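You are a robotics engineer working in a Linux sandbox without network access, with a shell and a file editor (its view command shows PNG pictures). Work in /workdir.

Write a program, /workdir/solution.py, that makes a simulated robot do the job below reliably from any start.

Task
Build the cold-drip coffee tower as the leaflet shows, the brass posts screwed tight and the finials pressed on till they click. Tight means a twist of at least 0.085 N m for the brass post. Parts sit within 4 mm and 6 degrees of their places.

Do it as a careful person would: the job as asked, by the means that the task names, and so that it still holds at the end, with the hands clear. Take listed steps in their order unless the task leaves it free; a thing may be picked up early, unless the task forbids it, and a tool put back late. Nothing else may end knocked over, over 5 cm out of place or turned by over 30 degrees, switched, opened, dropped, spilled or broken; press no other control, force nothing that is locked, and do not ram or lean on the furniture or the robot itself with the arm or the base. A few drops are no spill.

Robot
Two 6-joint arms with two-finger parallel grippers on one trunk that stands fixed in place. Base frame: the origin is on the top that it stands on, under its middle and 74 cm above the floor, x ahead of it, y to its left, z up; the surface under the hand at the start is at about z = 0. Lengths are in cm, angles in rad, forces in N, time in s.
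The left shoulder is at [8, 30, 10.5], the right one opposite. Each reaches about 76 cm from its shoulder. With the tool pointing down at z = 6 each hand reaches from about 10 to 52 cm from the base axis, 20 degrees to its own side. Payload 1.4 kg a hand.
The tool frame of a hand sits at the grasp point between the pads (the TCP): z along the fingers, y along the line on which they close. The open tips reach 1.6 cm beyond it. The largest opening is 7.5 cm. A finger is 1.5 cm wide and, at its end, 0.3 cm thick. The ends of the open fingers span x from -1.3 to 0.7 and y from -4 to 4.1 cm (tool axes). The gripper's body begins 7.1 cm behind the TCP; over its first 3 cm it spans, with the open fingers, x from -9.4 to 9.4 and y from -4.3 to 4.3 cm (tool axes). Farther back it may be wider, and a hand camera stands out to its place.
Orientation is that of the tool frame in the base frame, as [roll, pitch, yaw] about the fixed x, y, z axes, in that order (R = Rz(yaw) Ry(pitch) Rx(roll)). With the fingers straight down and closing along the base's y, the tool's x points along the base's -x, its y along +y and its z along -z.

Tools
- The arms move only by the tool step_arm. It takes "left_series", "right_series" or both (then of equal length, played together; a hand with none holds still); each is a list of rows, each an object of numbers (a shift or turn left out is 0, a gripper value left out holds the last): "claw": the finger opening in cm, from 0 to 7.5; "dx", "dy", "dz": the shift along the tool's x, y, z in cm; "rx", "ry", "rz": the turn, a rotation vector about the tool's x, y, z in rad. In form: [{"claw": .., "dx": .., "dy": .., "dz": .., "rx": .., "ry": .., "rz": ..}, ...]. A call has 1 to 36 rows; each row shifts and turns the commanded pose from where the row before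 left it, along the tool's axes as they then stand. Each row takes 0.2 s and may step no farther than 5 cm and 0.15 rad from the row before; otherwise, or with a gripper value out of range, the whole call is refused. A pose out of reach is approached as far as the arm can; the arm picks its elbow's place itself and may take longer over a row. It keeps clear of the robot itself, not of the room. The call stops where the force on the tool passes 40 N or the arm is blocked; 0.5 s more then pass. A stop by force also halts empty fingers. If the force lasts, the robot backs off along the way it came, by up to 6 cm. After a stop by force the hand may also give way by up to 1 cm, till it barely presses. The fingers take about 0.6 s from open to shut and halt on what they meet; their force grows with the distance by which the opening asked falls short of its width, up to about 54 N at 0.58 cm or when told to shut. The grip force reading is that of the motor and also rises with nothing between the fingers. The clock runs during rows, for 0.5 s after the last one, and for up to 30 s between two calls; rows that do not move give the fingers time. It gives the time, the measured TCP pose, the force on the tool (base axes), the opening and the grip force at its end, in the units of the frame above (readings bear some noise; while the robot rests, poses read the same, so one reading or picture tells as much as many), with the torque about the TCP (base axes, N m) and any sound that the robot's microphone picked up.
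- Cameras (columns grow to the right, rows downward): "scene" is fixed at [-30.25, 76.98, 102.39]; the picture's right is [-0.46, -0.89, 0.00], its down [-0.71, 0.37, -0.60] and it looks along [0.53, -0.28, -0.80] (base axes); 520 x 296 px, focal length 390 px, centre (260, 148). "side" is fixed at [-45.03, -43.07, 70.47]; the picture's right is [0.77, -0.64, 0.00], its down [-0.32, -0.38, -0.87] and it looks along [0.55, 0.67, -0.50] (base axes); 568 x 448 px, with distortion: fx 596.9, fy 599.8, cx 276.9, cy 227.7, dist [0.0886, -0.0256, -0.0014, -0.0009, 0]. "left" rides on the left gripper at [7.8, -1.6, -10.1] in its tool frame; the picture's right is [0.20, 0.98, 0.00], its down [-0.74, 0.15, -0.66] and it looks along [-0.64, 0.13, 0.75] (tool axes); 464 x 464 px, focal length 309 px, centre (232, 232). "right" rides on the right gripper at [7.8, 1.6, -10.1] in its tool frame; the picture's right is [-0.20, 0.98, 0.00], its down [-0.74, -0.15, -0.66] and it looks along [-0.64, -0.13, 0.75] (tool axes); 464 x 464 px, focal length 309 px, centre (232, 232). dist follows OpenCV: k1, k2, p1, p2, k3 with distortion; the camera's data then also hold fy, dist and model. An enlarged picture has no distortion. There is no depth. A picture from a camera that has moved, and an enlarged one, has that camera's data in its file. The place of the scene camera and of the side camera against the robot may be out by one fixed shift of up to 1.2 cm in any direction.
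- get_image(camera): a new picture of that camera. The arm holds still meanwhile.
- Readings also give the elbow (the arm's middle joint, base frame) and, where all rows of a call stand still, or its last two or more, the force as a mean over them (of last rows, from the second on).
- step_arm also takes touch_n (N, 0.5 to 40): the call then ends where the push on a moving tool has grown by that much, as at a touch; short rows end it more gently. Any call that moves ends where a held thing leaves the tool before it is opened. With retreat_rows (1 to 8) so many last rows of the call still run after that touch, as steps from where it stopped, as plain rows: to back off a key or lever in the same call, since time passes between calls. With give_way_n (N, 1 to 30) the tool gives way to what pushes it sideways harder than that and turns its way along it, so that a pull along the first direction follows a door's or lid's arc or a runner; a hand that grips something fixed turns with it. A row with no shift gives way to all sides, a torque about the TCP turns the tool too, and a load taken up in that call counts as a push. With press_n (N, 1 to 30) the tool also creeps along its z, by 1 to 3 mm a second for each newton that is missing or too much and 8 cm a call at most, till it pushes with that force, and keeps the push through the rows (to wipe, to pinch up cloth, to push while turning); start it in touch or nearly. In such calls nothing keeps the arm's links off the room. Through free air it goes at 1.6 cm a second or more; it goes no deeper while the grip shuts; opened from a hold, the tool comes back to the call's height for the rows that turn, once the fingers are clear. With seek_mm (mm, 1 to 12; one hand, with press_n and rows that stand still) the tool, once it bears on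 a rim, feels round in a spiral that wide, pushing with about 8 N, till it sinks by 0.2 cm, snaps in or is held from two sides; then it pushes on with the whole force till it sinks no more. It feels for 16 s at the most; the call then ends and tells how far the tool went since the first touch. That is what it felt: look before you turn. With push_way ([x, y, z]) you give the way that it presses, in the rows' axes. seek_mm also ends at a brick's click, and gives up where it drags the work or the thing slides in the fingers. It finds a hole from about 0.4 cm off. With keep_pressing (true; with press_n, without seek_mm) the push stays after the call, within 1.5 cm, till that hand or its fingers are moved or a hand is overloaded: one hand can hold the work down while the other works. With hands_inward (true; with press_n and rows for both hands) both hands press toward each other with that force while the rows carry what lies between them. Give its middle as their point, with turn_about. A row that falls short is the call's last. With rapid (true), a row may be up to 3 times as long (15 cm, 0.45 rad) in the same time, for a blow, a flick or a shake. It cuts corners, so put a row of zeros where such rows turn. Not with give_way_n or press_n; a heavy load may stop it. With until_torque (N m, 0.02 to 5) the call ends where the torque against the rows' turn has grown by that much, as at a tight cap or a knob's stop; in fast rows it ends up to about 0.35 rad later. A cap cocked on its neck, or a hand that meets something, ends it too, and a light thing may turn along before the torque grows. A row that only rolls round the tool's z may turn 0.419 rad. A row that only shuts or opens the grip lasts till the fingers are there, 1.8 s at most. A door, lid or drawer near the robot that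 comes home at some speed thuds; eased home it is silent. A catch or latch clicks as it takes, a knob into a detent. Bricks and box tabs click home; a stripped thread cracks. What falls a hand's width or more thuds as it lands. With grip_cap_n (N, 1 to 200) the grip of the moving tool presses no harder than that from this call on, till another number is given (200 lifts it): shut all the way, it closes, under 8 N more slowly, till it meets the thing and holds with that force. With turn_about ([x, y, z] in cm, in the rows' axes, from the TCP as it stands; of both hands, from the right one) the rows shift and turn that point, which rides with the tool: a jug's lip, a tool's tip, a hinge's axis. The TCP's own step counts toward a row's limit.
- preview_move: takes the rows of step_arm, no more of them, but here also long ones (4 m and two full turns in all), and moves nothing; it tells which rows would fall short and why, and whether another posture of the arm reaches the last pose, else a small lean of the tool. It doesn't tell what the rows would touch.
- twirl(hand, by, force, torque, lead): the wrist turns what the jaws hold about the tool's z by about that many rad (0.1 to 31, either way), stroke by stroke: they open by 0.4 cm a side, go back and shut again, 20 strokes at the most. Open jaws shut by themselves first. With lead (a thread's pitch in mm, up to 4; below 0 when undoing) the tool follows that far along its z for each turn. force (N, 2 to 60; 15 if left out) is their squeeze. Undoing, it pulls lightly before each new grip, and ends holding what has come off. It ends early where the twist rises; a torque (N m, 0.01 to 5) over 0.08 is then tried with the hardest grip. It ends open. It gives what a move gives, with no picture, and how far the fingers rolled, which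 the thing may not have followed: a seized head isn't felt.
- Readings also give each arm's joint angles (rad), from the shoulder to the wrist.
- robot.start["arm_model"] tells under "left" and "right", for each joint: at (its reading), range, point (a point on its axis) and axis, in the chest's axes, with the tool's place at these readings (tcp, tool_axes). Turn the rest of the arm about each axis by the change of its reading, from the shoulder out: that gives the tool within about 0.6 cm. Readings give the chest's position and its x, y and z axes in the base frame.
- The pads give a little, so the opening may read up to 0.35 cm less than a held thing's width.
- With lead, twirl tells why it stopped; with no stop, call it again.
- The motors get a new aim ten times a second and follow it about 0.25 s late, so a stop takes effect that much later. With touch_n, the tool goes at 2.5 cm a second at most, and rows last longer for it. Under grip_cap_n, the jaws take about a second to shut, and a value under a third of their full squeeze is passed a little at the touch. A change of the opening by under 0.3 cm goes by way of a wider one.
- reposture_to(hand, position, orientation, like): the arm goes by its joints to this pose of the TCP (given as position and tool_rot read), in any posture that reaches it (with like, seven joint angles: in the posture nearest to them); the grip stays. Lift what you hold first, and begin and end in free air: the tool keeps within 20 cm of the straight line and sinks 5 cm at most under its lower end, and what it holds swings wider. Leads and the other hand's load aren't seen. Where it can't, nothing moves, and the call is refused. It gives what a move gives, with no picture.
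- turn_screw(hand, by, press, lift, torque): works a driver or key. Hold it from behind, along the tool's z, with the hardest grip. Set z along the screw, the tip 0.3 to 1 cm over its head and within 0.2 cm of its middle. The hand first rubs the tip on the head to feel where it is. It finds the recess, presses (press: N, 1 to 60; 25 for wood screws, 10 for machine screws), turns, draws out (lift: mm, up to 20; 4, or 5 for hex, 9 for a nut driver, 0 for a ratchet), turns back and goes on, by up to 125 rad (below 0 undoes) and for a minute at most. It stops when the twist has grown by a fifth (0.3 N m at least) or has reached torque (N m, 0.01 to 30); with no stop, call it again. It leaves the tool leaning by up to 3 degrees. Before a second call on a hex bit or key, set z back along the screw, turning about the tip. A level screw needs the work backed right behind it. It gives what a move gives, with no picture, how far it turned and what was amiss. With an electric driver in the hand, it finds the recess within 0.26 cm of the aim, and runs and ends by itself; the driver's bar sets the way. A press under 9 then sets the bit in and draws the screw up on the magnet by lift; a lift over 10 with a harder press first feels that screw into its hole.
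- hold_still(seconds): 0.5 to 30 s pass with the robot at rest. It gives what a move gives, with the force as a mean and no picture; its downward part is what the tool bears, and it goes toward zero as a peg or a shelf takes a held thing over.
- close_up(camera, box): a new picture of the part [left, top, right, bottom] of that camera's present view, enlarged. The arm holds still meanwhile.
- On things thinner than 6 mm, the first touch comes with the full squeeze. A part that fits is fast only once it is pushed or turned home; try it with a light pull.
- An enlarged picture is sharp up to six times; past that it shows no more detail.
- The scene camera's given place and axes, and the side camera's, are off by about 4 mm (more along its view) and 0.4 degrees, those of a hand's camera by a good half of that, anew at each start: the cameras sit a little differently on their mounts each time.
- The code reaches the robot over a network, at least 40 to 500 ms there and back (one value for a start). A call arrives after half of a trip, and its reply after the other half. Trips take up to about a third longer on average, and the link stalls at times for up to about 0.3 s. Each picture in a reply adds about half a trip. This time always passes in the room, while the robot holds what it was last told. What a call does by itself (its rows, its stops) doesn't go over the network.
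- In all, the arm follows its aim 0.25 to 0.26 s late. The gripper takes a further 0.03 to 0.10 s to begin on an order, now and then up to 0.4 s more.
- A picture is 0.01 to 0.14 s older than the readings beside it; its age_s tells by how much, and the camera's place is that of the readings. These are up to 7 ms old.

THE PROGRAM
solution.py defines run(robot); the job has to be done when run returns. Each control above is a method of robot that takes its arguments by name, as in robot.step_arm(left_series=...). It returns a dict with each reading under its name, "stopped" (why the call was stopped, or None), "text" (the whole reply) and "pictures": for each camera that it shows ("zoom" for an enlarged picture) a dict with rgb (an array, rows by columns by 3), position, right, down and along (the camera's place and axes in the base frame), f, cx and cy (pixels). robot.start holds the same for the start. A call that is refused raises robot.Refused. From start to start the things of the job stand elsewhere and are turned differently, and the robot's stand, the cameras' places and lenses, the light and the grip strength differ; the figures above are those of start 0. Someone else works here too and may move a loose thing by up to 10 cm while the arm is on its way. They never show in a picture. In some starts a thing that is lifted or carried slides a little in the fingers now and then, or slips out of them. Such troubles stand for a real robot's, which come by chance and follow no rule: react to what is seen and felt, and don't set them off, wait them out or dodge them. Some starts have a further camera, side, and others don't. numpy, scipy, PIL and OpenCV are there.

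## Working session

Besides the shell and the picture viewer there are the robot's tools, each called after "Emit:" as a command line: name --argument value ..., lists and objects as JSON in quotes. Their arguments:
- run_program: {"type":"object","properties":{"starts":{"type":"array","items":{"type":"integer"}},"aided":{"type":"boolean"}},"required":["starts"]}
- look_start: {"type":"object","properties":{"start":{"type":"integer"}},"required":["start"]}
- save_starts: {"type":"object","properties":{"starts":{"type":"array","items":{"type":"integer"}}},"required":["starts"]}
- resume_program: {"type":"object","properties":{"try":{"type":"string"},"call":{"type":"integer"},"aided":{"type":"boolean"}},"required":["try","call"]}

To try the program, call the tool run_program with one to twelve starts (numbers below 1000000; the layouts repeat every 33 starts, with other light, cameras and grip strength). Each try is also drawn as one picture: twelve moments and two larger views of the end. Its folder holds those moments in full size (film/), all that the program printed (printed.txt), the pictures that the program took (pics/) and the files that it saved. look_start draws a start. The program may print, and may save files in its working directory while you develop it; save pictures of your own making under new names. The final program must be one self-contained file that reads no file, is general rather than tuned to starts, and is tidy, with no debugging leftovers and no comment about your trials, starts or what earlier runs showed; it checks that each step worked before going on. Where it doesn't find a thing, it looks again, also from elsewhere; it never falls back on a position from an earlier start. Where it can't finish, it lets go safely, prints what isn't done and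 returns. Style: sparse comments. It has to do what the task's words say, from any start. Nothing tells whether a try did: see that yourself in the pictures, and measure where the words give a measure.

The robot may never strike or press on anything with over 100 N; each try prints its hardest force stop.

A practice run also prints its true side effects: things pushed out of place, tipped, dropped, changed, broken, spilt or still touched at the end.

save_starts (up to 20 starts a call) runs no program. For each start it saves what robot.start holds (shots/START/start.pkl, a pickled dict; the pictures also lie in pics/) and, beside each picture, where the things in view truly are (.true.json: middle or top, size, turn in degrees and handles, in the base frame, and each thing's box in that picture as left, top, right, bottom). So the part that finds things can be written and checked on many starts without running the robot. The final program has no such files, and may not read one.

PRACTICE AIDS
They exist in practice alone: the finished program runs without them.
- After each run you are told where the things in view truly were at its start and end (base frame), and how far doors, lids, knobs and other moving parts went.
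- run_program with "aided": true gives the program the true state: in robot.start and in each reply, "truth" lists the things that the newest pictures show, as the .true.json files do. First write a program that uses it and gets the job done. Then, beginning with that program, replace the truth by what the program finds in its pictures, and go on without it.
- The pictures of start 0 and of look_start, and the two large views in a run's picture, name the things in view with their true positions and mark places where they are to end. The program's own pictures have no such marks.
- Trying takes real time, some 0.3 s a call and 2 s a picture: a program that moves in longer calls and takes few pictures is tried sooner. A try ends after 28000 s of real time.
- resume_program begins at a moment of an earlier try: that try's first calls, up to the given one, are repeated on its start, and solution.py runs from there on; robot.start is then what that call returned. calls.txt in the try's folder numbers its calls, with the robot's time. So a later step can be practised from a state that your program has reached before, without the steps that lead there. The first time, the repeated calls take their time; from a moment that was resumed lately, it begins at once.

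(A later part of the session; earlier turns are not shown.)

```bash
cd /workdir && sed -n 280,445p src/f_bench.py
```

```text
    def look(self, arm, points=None):
        """Looks with a hand's camera, at all that it sees or closely at these points."""
        box = None
        if points is not None:
            view = self.views[arm.side]
            uv = np.clip(view.project(points)[0], 0, view.size)
            size = np.clip(np.ptp(uv, axis=0).max(), view.size.min() / 2.5, view.size.min())
            corner = np.clip((uv.min(0) + uv.max(0) - size) / 2, 0, view.size - size)
            box = np.r_[corner, corner + size] if size < 0.8 * view.size.min() else None
        data = self.snap(arm.side, box)
        if arm.side not in self.cameras:
            self.add_camera(arm.side, data)
        lines = self.study(arm.side, data, wary=True)
        if lines is None:  # a stretched arm may still be swaying
            self.call('hold_still', seconds=3)
            lines = self.study(arm.side, self.snap(arm.side, box))
        return lines

    def overview(self, name, weights):
        """Looks over the table in enlarged pictures of a fixed camera."""
        view = self.views[name]
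        uv, depth = view.project(SPOTS + 2 * UP)
        wanted = view.inside(uv, 0) & (weights > 0.05 * weights.max()) & (depth > 10)
        if not wanted.any():
            return
        size = view.size / np.clip(np.median(depth[wanted]) / view.focal[0] / 0.14, 1.5, 4)
        low, high = np.maximum(uv[wanted].min(0) - 12, 0), np.minimum(uv[wanted].max(0) + 12, view.size)
        low = np.minimum(low, view.size - size)
        edges = [np.linspace(a, max(a, b - n), int(max(b - a - n, 0) / (n - 3) + 1.8)) for a, b, n in zip(low, high, size)]
        boxes = [np.r_[corner, corner + size] for corner in map(np.array, itertools.product(*edges))]
        tiles = [self.snap(name, box) for box in boxes if ((uv[wanted] > box[:2]) & (uv[wanted] < box[2:])).all(1).any()]
        if tiles:
            self.study(name, stitched(tiles))

    def study(self, name, data, wary=False):
        """Corrects the estimate by a picture and finds in it what is missing or has moved. Returns the outlines by part.

        If wary, a picture that mostly goes against what is known is left unused, and the result is None.
        """
        picture, est, blocks, known = Picture(self.cameras[name], data), self.est, self.blocks(), self.known()
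        coarseness = {part: picture.coarseness(part.middle()) for part in known}
        if name in SIDES and self.arms[name].load:
            self.notice_slide(picture, self.arms[name].load, blocks)
        before, sure = (est.x.copy(), est.P.copy()), self.sure_of(picture.camera)
        lines = track(est, [(picture, part) for part in known if coarseness[part] < 0.3], known, blocks)
        if wary and sure and sum(len(line.uv) * np.sign(0.42 - line.quality) for line in lines if line.part.state != 'held') > 15:
            est.x, est.P = before
            return None
        plain, rejected = [line for line in lines if len(line.uv) > 0.7 * line.whole], False
        if not sure and sum(line.quality > 0.6 for line in lines) < max(1 if self.seat else 2, 0.5 * len(plain)):
            est.x, est.P = before
            rejected = len(known) > 2
        for part in self.parts:
            part.matched = not rejected and any(line.part is part and line.quality >= part.least() for line in lines)
        if rejected:
            return {}
        for line in lines:
            part = line.part
            if line.quality > part.least() + 0.13 and part.ray is not None and norm(unit(line.ray) - part.ray) > 0.2:
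                self.trust(part)
            elif part.matched and part.ray is None:
                part.trusted = part.pose()
        for line in plain:
            if line.part.state == 'loose' and coarseness[line.part] < 0.2:
                line.part.doubts = 0 if line.part.matched else line.part.doubts + 1
        if any(part.matched for part in self.in_rack):
            for part in self.in_rack:
                part.doubts = 0
        doubted = [line.part for line in plain if line.part.doubts]
        wanted = [part for part in self.parts if part.state == 'missing' or part in doubted]
        if wanted:
            self.discover(name, picture, wanted, blocks)
        for part in self.known():
            if part.state == 'loose' and part.doubts > 1:
                self.lose(part)
            elif part.matched and part.kind in BOLTED and not part.parent and not any(other.parent is part for other in known):
                self.find_turn(picture, part, blocks)
            elif part.matched and part.tumbled and part.state == 'loose' and not part.way:
                self.find_ends(picture, part, blocks)
            elif part.matched and part.kind in ALIKE and part.state == 'loose':
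                self.identify(picture, part, blocks)
        self.separate()
        return {line.part: line for line in lines}

    def separate(self):
        """Of two parts that seem to be in one another, drops the one that is less sure."""
        def sureness(part):
            return part.state == 'built', part.ray is None, part.matched, RADIUS[part.kind], part in self.in_rack

        parts = sorted((part for part in self.known() if part.state == 'built' or not part.way), key=sureness)
        for part, other in itertools.combinations(parts, 2):
            if part.state == 'loose' and part not in self.in_rack and other.overlaps(part.kind, part.pose()):
                self.decoys.append(part.position())
                part.trusted = part.trusted if part.handled or part.ray is not None else None
                self.lose(part)

    def notice_slide(self, picture, part, blocks):
        """Lets a held part have slid in the fingers if that fits the picture better."""
        def suppose(move, share):
            self.est.x, self.est.P, part.local = x.copy(), P.copy(), move @ local
            part.loosen(share * SLIDE, at(PINCH))

        def fit(move, share):
            suppose(move, share)
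            lines = track(self.est, [(picture, part)], self.known(), blocks)
            return sum(line.quality * min(len(line.uv) / (0.7 * expected + 1), 1) for line in lines)

        x, P, local, still = self.est.x, self.est.P, part.local, np.eye(4)
        expected = len(Outline(picture, part, self.all_but([part]), blocks).uv)
        options = [(fit(still, 0) + 0.1, still, 0), (fit(still, 1), still, 1)]
        suppose(still, 0)
        if options[0][0] < 0.85 and expected > 20:
            axis = np.cross(part.relative()[:3, 2], (0, 1, 0))
            sags = [about(PINCH, axis * angle * DEG) for angle in (-7, -3, 3, 7) if part.kind == 'deck']
            options += [(fit(move, 0.5) - 0.03, move, 0.5) for move in slides(picture, part, blocks) + sags]
        suppose(*max(options, key=lambda option: option[0])[1:])

    def trust(self, part):
        """Takes a part to be where it seems, and the room round it to be free."""
        part.ray, part.trusted = None, part.pose()
        self.known_free += list(part.middle()[:2] + circle(max(RADIUS[part.kind], 4), 8))

    def doubt(self, part):
        if any(other.matched for other in self.in_rack):
            self.in_rack.pop(part, None)
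        part.doubts += part.state == 'loose'
        if part.doubts > 1:
            self.lose(part)

    def sure_of(self, camera):
        J = camera.jacobian()[3:]
        return np.trace(J @ self.est.P @ J.T) < (1.5 * DEG) ** 2

    def lose(self, part):
        for member in self.in_rack if part in self.in_rack else [part]:
            member.state, member.doubts, member.sharpest, member.way = 'missing', 0, np.inf, None
            if member.lost():
                member.reset(None, member.trusted, np.zeros(6))
        self.unseen = np.maximum(self.unseen, 1 if part.lost() and part.ray is None else 0.3)

    def discover(self, name, picture, wanted, blocks):
        """Looks for these parts in a picture, and notes which spots of the table it shows."""
        eye, (uv, depth) = picture.camera.position(), picture.project(SPOTS)
        shown = picture.inside(uv, 12) & (depth > 5) & REACHED
        shown[shown] = unhidden(SPOTS[shown], eye, blocks, 1.0)
        tints = tint(picture.smooth[tuple(uv[shown].astype(int).T[::-1])])
        tints = tints[(np.abs(tints[:, :2] - (0.08, -0.25)) < 0.15).all(1)]
        if len(tints) > 15:
            self.table[name] = np.median(tints, 0)
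        if name not in self.table:
            return
        scan, found = Scan(picture, blocks, self.table[name]), []
        for finder in (self.find_rack, self.find_standing, self.find_dropped):
            found += finder(scan, [part for part in wanted if part not in found], blocks)
        for part in found:
            part.matched, part.doubts = True, 0
        if found:
            track(self.est, [(picture, part) for part in found], self.known(), blocks, search=False)
        self.unseen[shown] *= 0.6
        shown &= picture.inside(uv, 3 * picture.focal[0] / np.maximum(depth[:, None], 5))
        shown[shown] = unhidden(SPOTS[shown], eye, blocks, 2.5)
        for part, M in self.all_but([part for part in wanted if part not in found]):
            shown[shown] = ~hidden_by(part.kind, apply(inverse(M), SPOTS[shown]), apply(inverse(M), eye), -1.0)
        self.unseen[shown] *= np.interp(norm(SPOTS[shown] - eye, axis=1) / picture.focal[0], (0.15, 0.3), (0.12, 1))

    def all_but(self, parts):
```

```bash
cd /workdir && cat src/d_see.py src/c_arm.py
```

```text
# ---------------------------------------------------------------- finding things

# log(red / green), log(blue / green) and log(green), each against the table's: the mean and the spread
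GLASS, STEEL = ((-0.11, 0.01, -0.28), (0.05, 0.07, 0.35)), ((0.01, -0.08, -0.25), (0.06, 0.16, 0.55))
BRASS, WALNUT = ((0.36, -1.4, -0.55), (0.18, 0.45, 0.45)), ((0.43, -0.48, -0.6), (0.13, 0.16, 0.45))
COLOURS = {
    'base': WALNUT, 'deck': WALNUT, 'brass': BRASS, 'valve': BRASS, 'finial': BRASS, 'filter': STEEL, 'spreader': STEEL,
    'beaker': GLASS, 'narrow': GLASS, 'wide': GLASS, 'lid': ((0.24, -0.44, -0.07), (0.08, 0.14, 0.3)),
    'black': ((0.05, -0.05, -1.8), (0.25, 0.25, 0.5)), 'collar': ((0.03, -0.05, -1.1), (0.1, 0.18, 0.55)),
}
STANDS_AT = {'deck': 1.4, **{kind: place[2] for kind, place in RACK}}
STEP, CELL = 0.3, 16
CORNER = np.array([-10.0, -72.0])
CELLS = np.array(list(itertools.product(range(18), range(35))))
SPOTS = np.c_[CORNER + (CELLS + 0.5) * CELL * STEP, np.full(len(CELLS), 1.0)]
REACHED = (SPOTS[:, 0] > -5) & (np.min([norm(SPOTS[:, :2] - foot_of(side)[:2], axis=1) for side in SIDES], 0) < 68)


def tint(rgb):
    logs = np.log(rgb + 6)
    return np.stack([logs[..., 0] - logs[..., 1], logs[..., 2] - logs[..., 1], logs[..., 1]], -1)


def unhidden(X, eye, blocks, margin):
    clear = np.ones(len(X), bool)
    for block, M in blocks:
        A = inverse(M)
        clear[clear] = ~block.hides(apply(A, X[clear]), apply(A, eye), margin)
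    return clear


def inner_points(kind):
    _, _, z0, z1, r, _, bore, _ = max(SHAPES[kind], key=lambda s: s[4] * (s[3] - s[2] + s[4] + s[6]))
    if kind == 'valve':
        return np.outer([2, 3.5, 5, 6.5, 7.9, 8.6], UP)
    if z1 - z0 > r:
        return np.c_[circle(0.3 * r, 8), np.linspace(z0, z1, 10)[1:-1]]
    return np.c_[circle((r + max(bore, 0.3 * r)) / 2, 8), np.full(8, z1)]


def standing(z):
    return [at(UP * z)]


def slanted(tilt, origin, count=12):
    return [at((0, 0, 0), yaw) @ frame(ry(tilt), origin) for yaw in np.arange(count) * 2 * np.pi / count]


def tumbled(kind):
    """The groups of poses in which a part that has fallen over may rest, with its middle over the origin."""
    groups = []
    for tilt in [LYING[kind]] + [np.pi] * (kind in GLASSES + CAPS) if kind in LYING else []:
        M = frame(ry(tilt), (-np.sin(tilt) * HEIGHT[kind] / 2, 0, lift_of(kind, tilt)))
        step = 360 if on_end(M) else 4 if HEIGHT[kind] > 8 else 10
        groups.append([frame(rz(yaw)) @ M for yaw in np.arange(0, 360, step) * DEG])
    return groups


def rested(kind, M, props):
    """The pose into which a part settles from M on the table and on flat things, each given as x, y, radius and top."""
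    X, middle = apply(M, SURFACE[kind]), apply(M, UP * HEIGHT[kind] / 2)
    floor = ((norm(X[:, None, :2] - props[:, :2], axis=2) < props[:, 2]) * props[:, 3]).max(1)
    slopes = np.arange(-0.4, 0.41, 0.025)[:, None] * unit(M[:2, 2]) * (not on_end(M))
    lifts = (floor - X[:, 2] - slopes @ (X - middle)[:, :2].T).max(1)
    best = np.argmin(lifts + 0.1 * norm(slopes, axis=1))
    return raised(about(middle, np.cross((*slopes[best], 0), UP)) @ M, lifts[best])


def peaks(scores, poses, count):
    """The best scores that stand out from their neighbours, each with its pose."""
    best = scores.max(0)
    index = np.argwhere((best > 0.25) & (best == cv2.dilate(best, np.ones((9, 9)))))
    index = index[np.argsort(-best[tuple(index.T)])[:count]]
    return [(best[i, j], at((*(CORNER + (i * STEP, j * STEP)), 0)) @ poses[np.argmax(scores[:, i, j])]) for i, j in index]


class Scan:
    """How well a part, at each point of the table, fits one picture."""

    def __init__(self, picture, blocks, table):
        self.picture, self.C = picture, picture.camera.pose()
        eye = self.C[:3, 3]
        pixels = np.stack(np.meshgrid(*[np.arange(0, n, 6) + 3.0 for n in picture.size]), -1)
        clear = unhidden(picture.on_plane(pixels.reshape(-1, 2), 1.0), eye, blocks, 0.2).reshape(pixels.shape[:2])
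        self.clear = np.kron(clear, np.ones((6, 6), bool))[:picture.size[1], :picture.size[0]] & picture.known
        self.clear[[0, -1]] = self.clear[:, [0, -1]] = False
        self.tints = tint(picture.smooth) - table

    def shown(self, z):
        (uv, depth), half, focal = self.picture.project(SPOTS + UP * z, self.C), self.picture.size / 2, self.picture.focal[0]
        return (np.abs(uv - half) < half + 4 * focal / np.maximum(depth[:, None], 5)).all(1) & (depth > 5) & (depth < 0.3 * focal)

    def likeness(self, kind, x, y):
        mean, sigma = np.float32(COLOURS[kind])
        return np.exp(-0.3 * (((self.tints[y, x] - mean) / sigma) ** 2).sum(-1))

    def pixels(self, places, offsets):
        K = np.c_[np.diag(self.picture.focal), self.picture.centre]
        K = np.vstack([K, UP]) @ self.C[:3, :3].T
        h = np.float32(K @ (places - self.C[:3, 3]).T)[:, :, None] + np.float32(K @ offsets.T)[:, None]
        depth = np.maximum(h[2], 1)
        return [np.clip(h[k] / depth, 0, self.picture.size[k] - 1).astype(int) for k in (0, 1)]

    def colour(self, kind, places, offsets):
        x, y = self.pixels(places, offsets)
        seen = self.clear[y, x]
        return (self.likeness(kind, x, y) * seen).sum(1) / np.maximum(seen.sum(1), 0.6 * seen.shape[1])

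    def scores(self, kind, poses, cells=REACHED):
        scores = np.zeros((len(poses), *(CELLS.max(0) + 1) * CELL), np.float32)
        grid, inner = np.array(list(itertools.product(range(CELL), repeat=2))), [apply(M, inner_points(kind)) for M in poses]
        for cell in CELLS[cells & self.shown(poses[0][2, 3])]:
            index = cell * CELL + grid
            places = np.c_[CORNER + index * STEP, np.zeros(len(index))]
            if len(poses) > 1 and self.colour(kind, places, apply(poses[0], [UP * HEIGHT[kind] / 2])).max() < 0.15:
                continue
            for layer, M, offsets in zip(scores, poses, inner):
                colour = self.colour(kind, places, offsets)
                likely = colour > 0.2
                if likely.any():
                    layer[tuple(index[likely].T)] = self.edges(kind, places[likely], M) * np.sqrt(colour[likely])
        return scores

    def edges(self, kind, places, M):
        middle = places.mean(0)
        eye = apply(inverse(M), self.C[:3, 3] - middle)
        X, way = outline(kind, eye, norm(eye), 0.12 * max(RADIUS[kind], 2) + 0.1)
        shown = ~hidden_by(kind, X, eye) & (norm(X[:, :2], axis=1) > 6 if RADIUS[kind] > 6 else True)
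        X, way = apply(M, X[shown]), way[shown] @ M[:3, :3].T
        along = self.picture.project(middle + X + 0.01 * way, self.C)[0] - self.picture.project(middle + X, self.C)[0]
        scale = 2 ** int(np.clip(np.log2(STEP * self.picture.focal[0] / norm(eye) / 1.6), 0, 2))
        maps = self.picture.edge_maps(scale)
        x, y = self.pixels(places, X)
        seen = self.clear[y, x]
        strength = maps[direction_bin(along[:, ::-1] * [-1, 1]), np.minimum(y // scale, maps.shape[1] - 1),
                        np.minimum(x // scale, maps.shape[2] - 1)]
        return (strength * seen).sum(1) / np.maximum(seen.sum(1), 0.75 * len(X))

    def best_near(self, kind, M, steps):
        shifts = np.array(box(*[range(-steps, steps + 1)] * 2, [0])) * STEP
        scores = self.edges(kind, shifts, M) * np.sqrt(self.colour(kind, shifts, apply(M, inner_points(kind))))
        return scores.max(), at(shifts[np.argmax(scores)]) @ M

    def propped(self, kind, M, props):
        """The best score and pose, if any, of a part that seems to be on the table at M but rests on other things."""
        middle, found = apply(M, UP * HEIGHT[kind] / 2), []
        ray = self.C[:3, 3] - middle
        for lift, turn in itertools.product((0.8, 1.6, 2.4), [0] if on_end(M) else np.r_[-16:17:4, 164:197:4] * DEG):
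            N = rested(kind, at(ray * [1, 1, 0] * lift / ray[2]) @ about(middle, UP * turn) @ M, props)
            if abs(apply(N, UP * HEIGHT[kind] / 2)[2] - middle[2] - lift) < 0.6:
                found.append(self.best_near(kind, N, 7))
        return sorted(found, key=lambda pair: -pair[0])[:1]

    def leaning(self, kind, thing, floor):
        """The best scores and poses of a cap that stands on that level and leans on a round thing."""
        middle, radius, half, found = thing.middle(), RADIUS[thing.kind], HEIGHT[kind] / 2, []
        around = np.c_[middle[:2] + circle(radius + 2, 12), np.full(12, floor + 2)]
        if not self.picture.inside(self.picture.project(around)[0]).any():
            return []
        for tilt in np.array([22, 36, 50, 64, 202, 216, 230, 244]) * DEG:
            z, slope = floor + lift_of(kind, abs(wrap(tilt))) + half * np.cos(tilt), tilt % np.pi
            rise = middle[2] + HEIGHT[thing.kind] / 2 - (thing.kind == 'base') - z + half * np.cos(slope)
            x = radius + min(rise / np.tan(slope), RADIUS[kind] * np.cos(slope)) + half * np.sin(slope)
            poses = slanted(tilt, (x, 0, z), int(2.2 * x + 8))
            found += [self.best_near(kind, at(middle * [1, 1, 0]) @ M @ at(-half * UP), 3) for M in poses]
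        found.sort(key=lambda pair: -pair[0])
        return [pair for pair in found[:4] if pair[0] > 0.2]

    def on_deck(self, kind, poses, top):
        """The best scores and poses of a part on the deck whose top is there."""
        poses = [raised(M, top[2]) for M in poses]
        seen = peaks(self.scores(kind, poses, norm((SPOTS - top)[:, :2], axis=1) < 10), poses, 4)
        return [(score, M) for score, M in seen if norm((apply(M, UP * HEIGHT[kind] / 2) - top)[:2]) < 7]

    def at_seat(self, kind, seat, entry):
        """Scores and poses of a part that fell into its seat or onto the way in. The valve would lean in its glass."""
        poses = [seat @ M for M in slanted(43 * DEG, (-2.4, 0, 1.9), 36) if kind == 'valve']
        leaning = sorted(((self.edges(kind, np.zeros((1, 3)), M)[0], M) for M in poses), key=lambda pair: -pair[0])
        return [self.best_near(kind, seat, 1), self.best_near(kind, raised(seat, entry), 8)] + leaning[:3]

    def rack_poses(self, members):
        """The best fitting pose of the rack with these (kind, place) on it."""
        scores = {kind: self.scores(kind, standing(STANDS_AT[kind])) for kind in {kind for kind, _ in members}}
        maps = {kind: cv2.dilate(layers[0], np.ones((2, 2))) for kind, layers in scores.items()}
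        poses = np.array([peak @ at((0, 0, 0), yaw) @ at((-place[0], -place[1], 0)) for kind, place in members
                          for _, peak in peaks(scores[kind], standing(0), 4) for yaw in np.arange(0, 360, 2) * DEG])
        if not len(poses):
            return []
        total = 0
        for kind, place in members:
            index = np.round(((poses @ np.r_[place, 1])[:, :2] - CORNER) / STEP).astype(int)
            total = total + maps[kind][tuple(np.clip(index, 0, np.array(maps[kind].shape) - 1).T)]
        return [poses[np.argmax(total)]] if total.max() > 0.25 * len(members) else []


# ---------------------------------------------------------------- the robot

FRICTION = np.array([1.5, 2.2, 2.7, 8.8, 8.0, 8.7]) * 1e-3
STIFFNESS = np.array([300, 300, 450, 15, 17, 9]) * 100.0
BACKLASH = np.array([2.5e-3, 0, 0, 0, 0, 0])
SLOP = spread(0.045, 0.045, 0.13, 0.13)
# joint offsets, shift and tilt of the foot, and the bend of four joints under the hand's weight
ARM_MEAN = np.r_[np.zeros(10), -0.014, 2.4e-4, 0, 3e-4, 3e-4]
ARM_SIGMA = np.r_[0.012, 0.012, 0.02, 0.055, 0.035, 0.035, 2, 2, 2, 0.003, 0.005, 1e-4, 1e-4, 3e-4, 4e-4]


def levers(frames):
    return np.r_[-UP, np.cross(apply(frames[6], (-4.4, 0, -9)), -UP)] @ joint_twists(frames)


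def pushing(q, frames, point, force):
    """The angles to ask for so that the soft joints, standing at q, push that point straight down with that force."""
    return q - force * np.r_[UP, np.cross(point, UP)] @ joint_twists(frames) / STIFFNESS


class Arm:
    """An arm: its readings, its command and the errors that lie between the readings and its true pose."""

    def __init__(self, est, side, reply):
        self.est, self.side, self.foot = est, side, foot_of(side)
        self.block, self.slop = est.grow(ARM_SIGMA), est.grow(SLOP)
        self.q, self.play, self.load = joints_for(side, hand_pose((40, 29.7 * SIDES[side], 13), 0, 0)), 0.0, None
        self.refused = []  # postures at which the robot would not go on, for fear of meeting itself
        home = links(side, self.q)[6]
        est.measure((adjoint(at(-home[:3, 3])) @ self.jacobian())[:3], home[:3, 3] - self.position(), [0.2] * 3)
        self.read(reply)
        self.lose_command()

    def read(self, reply):
        side, s = self.side, SIDES[self.side]
        self.reading = frame(Rotation.from_euler('xyz', reply[side + '_tool_rot']).as_matrix(), reply[side + '_position'])
        a = reply[side + '_joint angles']
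        q = np.array([-s * a[0], a[1], a[3] - np.pi / 2, a[4], s * (a[5] - np.pi / 2), -s * a[6]])
        other = joints_for(side, self.reading)
        if other is not None and norm(other - q) < 0.02:
            q = (q + other) / 2
        moved = norm(q - self.q)
        if moved > 1e-3:
            keep = 0.65 * np.exp(-moved / 0.5)
            self.est.fade(self.slop, keep, SLOP * np.sqrt(1 - keep ** 2))
        self.play = np.clip(self.play + (q - self.q)[0] / BACKLASH[0], -1, 1)
        self.q, self.width = q, reply[side + '_width']
        self.force, self.torque = np.array(reply[side + '_contact_force']), np.array(reply[side + '_wrist_torque'])

    def errors(self, frames):
        """The true frame of the foot, and how far the joints stand from their readings."""
        x = self.est.x[self.block] + ARM_MEAN
        return at(x[6:9]) @ about(self.foot, (x[9], x[10], 0)), x[:6] + np.r_[0, x[11:], 0] * levers(frames)

    def frames(self):
        stand, offsets = self.errors(links(self.side, self.q))
        return [stand @ M for M in links(self.side, self.q + offsets - BACKLASH * self.play)]

    def slop_frame(self):
        x = self.est.x[self.slop]
        return frame(rot(x[3:]), x[:3])

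    def pose(self):
        return self.frames()[6] @ self.slop_frame()

    def position(self):
        return self.pose()[:3, 3]

    def jacobian(self):
        frames, J = self.frames(), np.zeros((6, len(self.est.x)))
        twists = joint_twists(frames)
        J[:, self.block] = np.c_[twists, adjoint(at(self.foot))[:, :5], (twists * levers(frames))[:, 1:5]]
        J[:, self.slop] = adjoint(frames[6])
        return J

    def aim(self, M):
        """The readings at which the tool truly lies at M, or None."""
        stand, offsets = self.errors(links(self.side, self.q))
        q = joints_for(self.side, inverse(stand) @ M @ inverse(self.slop_frame()))
        return None if q is None else q - self.errors(links(self.side, q))[1]

    def rows(self, path):
        """The rows that lead through these joint angles, with each joint led by its friction and backlash."""
        rows, way, play, last = [], np.zeros(6), self.play, self.q - BACKLASH * self.play
        for q in path:
            way = np.clip(way + (q - last) / 2e-3, -1, 1)
            play = np.clip(play + 2 * (q - last)[0] / BACKLASH[0], -1, 1)
            M, last = links(self.side, q + FRICTION * way + BACKLASH * play)[6], q
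            D = inverse(self.command) @ M
            pieces = int(max(norm(D[:3, 3]) / 4.9, norm(rotvec(D[:3, :3])) / 0.147)) + 1
            for A, B in itertools.pairwise(between(self.command, M, u) for u in np.linspace(0, 1, pieces + 1)):
                D = inverse(A) @ B
                rows.append(dict(zip(('dx', 'dy', 'dz', 'rx', 'ry', 'rz'), map(float, np.r_[D[:3, 3], rotvec(D[:3, :3])]))))
            self.command = frame(rot(rotvec(M[:3, :3])), M[:3, 3])
        self.expected = links(self.side, last + BACKLASH * play)[6]
        return rows

    def lose_command(self):
        """After a stop the command lies near the reading."""
        self.command, self.free_moves = self.reading, 0

    def learn_command(self):
        """A free move that ends off its aim tells where the command really lies."""
        self.free_moves = 1 if norm((self.reading - self.expected)[:3, 3]) > 1 else self.free_moves + 1
        implied = self.reading @ inverse(self.expected) @ self.command
        self.command = between(self.command, implied, max(0.8 / self.free_moves, 0.2))

    def blocks(self):
        return arm_blocks(self.side, self.frames(), self.width)


def camera_pose(data):
    u, _, v = np.linalg.svd(np.array([data['right'], data['down'], data['along']]).T)
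    return frame(u @ v, data['position'])


def stitched(tiles):
    """One picture from enlarged parts of the same view."""
    scale = [tiles[0]['f'] / tile['f'] for tile in tiles]
    corners = np.array([k * np.array([-t['cx'], -t['cy'], t['rgb'].shape[1] - t['cx'], t['rgb'].shape[0] - t['cy']])
                        for k, t in zip(scale, tiles)])
    low = corners[:, :2].min(0)
    size = tuple(int(n) for n in corners[:, 2:].max(0) - low)
    rgb, known = np.zeros((size[1], size[0], 3), np.uint8), np.zeros(size[::-1], bool)
    for k, tile, corner in zip(scale, tiles, corners):
        A = np.c_[np.eye(2) * k, corner[:2] - low + (k - 1) / 2]
        covered = cv2.warpAffine(np.ones(tile['rgb'].shape[:2], np.uint8), A, size, flags=cv2.INTER_NEAREST) > 0
        rgb[covered] = cv2.warpAffine(np.ascontiguousarray(tile['rgb']), A, size, borderMode=cv2.BORDER_REPLICATE)[covered]
        known |= covered
    return dict(tiles[0], rgb=rgb, cx=-low[0], cy=-low[1], known=known)
```

```bash
cd /workdir && sed -n 1,330p src/h_job.py
```

```text
# ---------------------------------------------------------------- the job

class Builder(Bench):
    def __init__(self, robot):
        super().__init__(robot)
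        self.setbacks = 0

    def whim(self):
        """A random cost, so that what has failed is tried in another way."""
        return 0.4 * self.setbacks * self.rng.random()

    def built(self, kind):
        return [part for part in self.parts if part.kind == kind and part.state == 'built']

    def holder(self):
        return next((arm for arm in self.arms.values() if arm.load), None)

    def loose(self, kind):
        return [part for part in self.parts if part.kind == kind and part.state == 'loose']

    def nearest_arms(self, part):
        return sorted(self.arms.values(), key=lambda arm: norm(arm.foot - part.position()))

    # -------- planning

    def plan(self, sources, seat):
        """The stations at which a hand takes a part and sets it down: at the seat or, to change its grip, on the table."""
        @functools.cache
        def space(arm, place):
            lifted = [place.parent] if place in sources else [source.parent for source in sources if source.parent.way or fallen]
            return self.space(arm, lifted, True, 0.05)

        @functools.cache
        def choices(hand, place):
            arm, (lean, grip) = hands[hand]
            yaw = yaw_of((place.parent if place in sources else self.base).pose())
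            return {} if place.manner[1] and lean < 0 else stations(space(arm, place), place, grip, yaw + HEADINGS, self.whim)

        def leg(origins, goal):
            options = []
            for hand, (_, (lean, _)) in enumerate(hands):
                extra = 0.5 * ((lean - 22 * DEG) / (25 * DEG)) ** 2 + self.whim()
                for origin in [origin for origin in origins if (fallen or choices(hand, goal)) and choices(hand, origin)]:
                    turns = len(HEADINGS) // 3 if seat.kind == 'deck' and origin.parent and goal.parent else 1
                    options += [(extra, *[[station for k, station in choices(hand, place).items() if k % turns == turn]
                                          for place in (origin, goal)]) for turn in range(turns)]
            return best_pair(options)

        def tight(route):
            return sum(station.tight() for station in route) if route else 9

        def upright():
            best = leg(sources, seat)
            if tight(best) and not (best and seat.kind == 'valve'):
                ends = [best_of([s for hand in range(len(hands)) for place in places for s in choices(hand, place).values()])
                        for places in (sources, [seat])]
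                for place in self.free_places(seat.kind, arms) if all(ends) else []:
                    if tight(best) > tight(ends) and (first := leg(sources, place)) and (second := leg([place], seat)):
                        best = min(best, first + second, key=tight)
            return best

        def raising():
            goals = [seat] if seat.kind == 'valve' else self.standing_places(seat.kind, arms, 6)
            for goal in goals:
                if route := leg(sources, goal):
                    return route
            for place in self.lying_places(seat.kind, arms):
                if (route := leg(sources, place)) and any(leg([place], goal) for goal in goals):
                    return route
            return None

        arms, fallen = self.nearest_arms(sources[0].parent), sources[0].tilt > 0
        low = fallen or norm(sources[0].slant) > 0.5 and seat.kind in LYING
        hands = list(itertools.product(arms, ([] if fallen else grips_of(seat.kind)) + (lying_grips(seat.kind) if low else [])))
        return raising() if fallen else upright()

    def free_spots(self, radius, arms):
        """Spots of the table that are clear within that radius, those first that suit these arms best."""
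        space = self.space(arms[0], alone=True)
        spots, low = SPOTS[REACHED] * [1, 1, 0], space.points[:, 2] < 20
        room = np.array([(norm((space.points - spot)[:, :2], axis=1) - space.radii)[low].min() for spot in spots])
        inside = (spots[:, :2] @ space.fence[:, :2].T + space.fence[:, 2]).max(1) < 2 - radius
        cost = sum(((norm((spots - arm.foot)[:, :2], axis=1) - 30) / 12) ** 2 for arm in arms) - np.minimum(room - radius, 7) / 2
        return [spots[k] for k in np.argsort(cost) if inside[k] and room[k] > radius + 2][:14]

    def free_places(self, kind, arms, tilt=0.0):
        return [Place(kind, None, spot, open_way(kind), tilt) for spot in self.free_spots(RADIUS[kind], arms)]

    def standing_places(self, kind, arms, count):
        """Where a part can be stood up. A squat one rights itself from a tilt."""
        tilts = np.array([0, 12, 25, 35] if kind in ('filter', *CAPS) else [0, 12, 25] if kind == 'finial' else [0]) * DEG
        return [place for tilt in tilts for arm in arms for place in self.free_places(kind, [arm], tilt)[:count]]

    def lying_places(self, kind, arms):
        spots = [spot for arm in arms for spot in self.free_spots(max(HEIGHT[kind] / 2, RADIUS[kind]), [arm])[:6]]
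        return [Place(kind, None, spot - rz(yaw) @ (HEIGHT[kind] / 2, 0, 0), open_way(kind), LYING[kind], yaw)
                for spot in spots for yaw in HEADINGS[::5]]

    def access(self, part, coming=()):
        """0 if a hand can take the part well with these further points in the way, 1 if barely, 2 if not at all."""
        place, grade = place_of(part), 2
        spaces = [self.space(arm, [part], True, 0.05, coming) for arm in self.nearest_arms(part)]
        for (_, grip), space in itertools.product(sorted(grips_of(part.kind), key=lambda grip: abs(grip[0] - 28 * DEG)), spaces):
            if best := best_of(stations(space, place, grip, HEADINGS[::2], float).values()):
                grade = int(best.tight())
            if grade == 0:
                break
        return grade

    def plan_delivery(self, arm, place):
        grip, yaw = inverse(arm.load.relative()), yaw_of(self.base.pose())
        headings = yaw + (heading_of(grip) + np.arange(3) * 120 * DEG if place.kind == 'deck' and place.parent else HEADINGS)
        return best_of(stations(self.space(arm, alone=True, spare=0.03), place, grip, headings, self.whim).values())

    # -------- taking

    def approach(self, station, postures=()):
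        """Takes the hand over the station, with the other arm out of the way of these postures too."""
        arm = station.arm
        postures = [*np.linspace(arm.q, station.top, 4), station.way[0][1], *postures]
        self.make_way(self.other(arm), np.vstack([station.space.body(q) for q in postures]))
        self.go(arm, station.top, None if arm.load else station.place.opening)

    def rise(self, station):
        """Lifts the hand out of the column over a place."""
        arm, place = station.arm, station.place
        done = place.floor + (arm.pose() - station.poses[0])[2, 3]
        pivot = station.point + UP * done
        space = self.space(arm, spare=0.0)
        for top in np.arange(place.top - done, 0.3, -1.0):
            way = space.column(arm.pose(), pivot, np.linspace(0, top, int(top) + 2)[1:], place.plumb - done - 0.3)
            if way:
                self.follow(arm, [pose for pose, _ in way], step=2.0)
                return

    def reach_round(self, planned, postures=()):
        """Brings the open fingers round the part, and makes sure on the way that it is still where it was thought."""
        arm, kind, part = planned.arm, planned.place.kind, planned.place.parent
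        over = apply(part.pose(), SURFACE[kind])[:, 2].max() - apply(planned.poses[0], TIPS)[:, 2].min() + 1.0
        height = planned.place.top + 0.1
        self.approach(planned, postures)
        try:
            for stop in [over, -1] if planned.place.top > over + 2.5 else [-1]:
                self.look(arm)
                if not part.matched:
                    self.doubt(part)
                    raise Trouble(f'the {kind} is not where it was')
                place = place_of(part, planned.place.manner)
                station = Station(self.space(arm, [part], spare=0.015), place, planned.heading, planned.grip)
                if (part.kind != kind or part.fallen() != (planned.place.tilt > 0) or norm(station.point - planned.point) > 1.5
                        or station.rooms.min() < -0.1):
                    raise Trouble(f'the {kind} has to be taken in another way')
                poses = [station.pose_at(h) for h in [*station.heights[::-1], stop] if max(stop, 0) <= h < height]
                self.follow(arm, poses, step=1.8, rest=1)
                if norm((arm.pose() - poses[-1])[:3, 3]) > 0.3:
                    self.follow(arm, poses[-1:], rest=1)
                height = stop
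        except Trouble:
            self.rise(planned)
            raise

    def take(self, station):
        arm, place, part = station.arm, station.place, station.place.parent
        self.reach_round(station)
        self.claw(arm, 0, 25 if part.kind in GLASSES else 200)
        if not -0.5 < arm.width - GRIPS[part.kind][1] < 0.35:
            self.claw(arm, place.opening)
            self.rise(station)
            self.doubt(part)
            raise Trouble(f'the fingers missed the {part.kind}')
        if part.kind == 'deck' and 1 < part.position()[2] < 2:
            self.rests.append(np.c_[part.position()[:2] + np.vstack([circle(r, 12) for r in (1.5, 3.5, 5.5)]), np.ones(36)])
            part.homes = [Place(part.kind, None, part.position(), place.way)]
        self.in_rack.pop(part, None)
        part.attach(arm)
        axis = part.relative()[:3, 2]
        skew = np.arcsin(abs(axis[1])) * (abs(axis[1]) > 0.1)  # the pads square it up
        part.local = about(np.array(PINCH), skew * unit(np.cross(axis, axis * [1, 0, 1]))) @ part.local
        part.loosen([0.07 + skew, 0.3, 0.07, *[1 * DEG + 0.2 * skew] * 3], at(PINCH))
        middle = apply(part.relative(), station.grip[:3, 3] * [0, 0, 1])
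        if part.kind != 'deck':
            self.est.measure(part.motion_against(arm, arm.pose() @ at(middle))[1:2], [-middle[1]], [0.05])
        arm.load, part.state, part.width, part.way, part.handled = part, 'held', arm.width, None, True
        self.rise(station)

    # -------- setting down

    def hold_pose(self, station, height, shift=(0, 0, 0)):
        """The pose of the tool at which its load is at that height over the place, shifted by (x, y, turn)."""
        place, grip, heading = station.place, inverse(station.arm.load.relative()), station.heading
        if place.kind == 'deck' and place.parent:
            heading += wrap(yaw_of(self.base.pose()) - heading + heading_of(grip), 120 * DEG)
        return place.holding(place.point() + rz(heading) @ (*shift[:2], height), heading + shift[2], grip)

    def height_over(self, station):
        """The height of the load over the place, with what the arm bends under a push."""
        return (station.arm.load.position() - station.place.point())[2] + 0.02 * max(station.arm.force[2] - 3, 0)

    def look_closely(self, arm, part, place):
        radius = RADIUS[part.kind] + 1.5
        ring = np.c_[circle(radius, 8), np.zeros(8)]
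        return self.look(arm, np.vstack([ring + part.position() + UP * min(HEIGHT[part.kind], 4), ring + place.point()]))

    def line_up(self, station, height, shift):
        arm, part = station.arm, station.arm.load
        for attempt in range(4):
            self.follow(arm, [self.hold_pose(station, height, shift)], step=1.0, rest=1)
            self.look_closely(arm, part, station.place)
            self.see_load(arm)
            wanted = self.hold_pose(station, height, shift) @ part.relative()
            points = np.c_[BOLTS, np.zeros(3)] if part.kind == 'deck' else np.zeros((1, 3))
            miss = norm((apply(wanted, points) - apply(part.pose(), points))[:, :2], axis=1).max()
            allowed = 0.07 + 0.02 * attempt + 0.04 * (len(points) > 1) if station.place.parent else 0.4
            if miss < allowed and tilt_of(inverse(wanted) @ part.pose()) < 1.5 * DEG:
                return

    def see_load(self, arm):
        if not arm.load.matched:
            arm.load.loosen(SLIDE, at(PINCH))
            self.look(arm)
            if not arm.load.matched:
                raise Trouble(f'the {arm.load.kind} is not seen in the fingers')

    def lower(self, station, floor, shift):
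        """Lowers the load in short steps till it bears on something. Tells whether it got down to that height."""
        arm, goal = station.arm, self.height_over(station)
        while goal > floor - 0.2 and not self.clicked:
            near = any(goal - 1.0 < z < goal + 0.5 for z in station.place.entries + [floor])
            goal = max(goal - (0.35 if near else 0.8), floor - 0.2)
            self.follow(arm, [self.hold_pose(station, goal, shift)], step=0.5, free=False, rest=1)
            if arm.force[2] > TOUCH or self.height_over(station) > goal + LAG:
                break
        return self.clicked or self.height_over(station) < floor + 0.4

    def twist(self, station, shift):
        """Turns the load to and fro while it bears lightly, so that it finds its hole."""
        height = self.height_over(station) - 0.3
        poses = [self.hold_pose(station, height, shift + turn * UP) for turn in (0, -0.1, -0.2, -0.1, 0, 0.1, 0.2, 0.1, 0)]
        self.follow(station.arm, poses, step=1.0, turn=0.08, free=False, rest=1)

    def insert(self, station):
        kind, entries, floor = station.place.kind, station.place.entries, station.place.floor
        for entry, below in zip(entries, [entry + HOVER for entry in entries[1:]] + [floor]):
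            for shift in SHIFTS * (1, 1, kind == 'deck') + (BEYOND.get(kind, 0), 0, 0):
                self.line_up(station, entry + HOVER, shift)
                if self.lower(station, below, shift):
                    break
                if RADIUS[kind] < 1:
                    self.twist(station, shift)
                    if self.lower(station, below, shift):
                        break
                self.look(station.arm)
            else:
                raise Trouble(f'the {kind} does not go in')

    def press_home(self, arm):
        """Pushes the load straight down, harder and harder, till it clicks."""
        for force in range(10, 34, 4):
            if not self.clicked and norm(arm.force) < 28:
                self.play(arm, [pushing(arm.q, arm.frames(), arm.load.position(), force)], step=8, free=False, rest=2)
        if not self.clicked:
            raise Trouble('the finial did not click')

    def bring_down(self, station):
        arm, place = station.arm, station.place
        above = [pose for pose, height in zip(station.poses, station.heights) if height > place.plumb + 0.01]
        self.follow(arm, above[::-1], step=1.8)
        if place.parent:
            self.insert(station)
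        else:
            self.line_up(station, HOVER + 0.3, SHIFTS[0])
            self.lower(station, -0.05, SHIFTS[0])
        if place.kind == 'finial' and place.parent:
            self.press_home(arm)
        if arm.force[2] > TOUCH:
            self.follow(arm, [self.hold_pose(station, self.height_over(station) - 0.05)], step=0.5, free=False, rest=1)

    def set_down(self, station):
        arm, place, part = station.arm, station.place, station.arm.load
        self.approach(station)
        tower = [other for other, line in self.look(arm).items() if other.state == 'built' and len(line.uv) > 30]
        if place.parent and tower and not any(other.matched for other in tower):
            self.find_tower(arm)
            raise Trouble('the tower is not where it was')
        self.see_load(arm)
        station = Station(self.space(arm, spare=0.01), place, station.heading, inverse(part.relative()))
        if station.rooms.min() < -0.1 or place.parent and self.holds_badly(arm):
            raise Trouble(f'the {part.kind} has to be set down in another way')
        self.clicked = False
        try:
            self.bring_down(station)
        except Trouble:
            if not (self.clicked and arm.load):
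                self.rise(station)
                raise
        M = part.pose()
        self.claw(arm, place.opening)
        arm.load, part.state = None, 'loose'
        if place.parent:
            self.base.loosen(spread(0.03, 0, 0, 0.2))
            part.way = place.way
            self.suppose_seated(part, place)
        elif place.yaw is not None:
            part.reset(None, frame(M[:3, :3], station.point), spread(1, 0.05, 0.5, 6))
        else:
            part.reset(None, at(place.offset, yaw_of(M)), spread(0.2 + place.tilt, 0.03, 0.3, 1.5))
        part.trusted = part.pose()
        self.rise(station)
        return part

    def holds_badly(self, arm):
        """Tells whether the load has slid so far that it is better taken anew."""
        return apply(inverse(arm.load.relative()), PINCH)[2] > GRIPS[arm.load.kind][0] + 2.1 and arm.load.kind != 'valve'

    def suppose_seated(self, part, place, doubt=1):
        yaw = yaw_of(inverse(place.parent.pose()) @ part.pose())
        part.reset(place.parent, at(place.offset, yaw), doubt * spread(0.15, 0.35, 2.5, 1))

    def find_tower(self, arm):
        self.base.loosen(spread(4, 0, 0, 8))
        for _ in range(3):
            self.look(arm)
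            if self.base.matched:
                return
            self.peek([arm], apply(self.base.pose(), SURFACE['base'][::7]), None, 60)

    def confirm(self, arm, part, place):
        """Checks by sight that a part sits in its place, unless nothing of it can be seen."""
```

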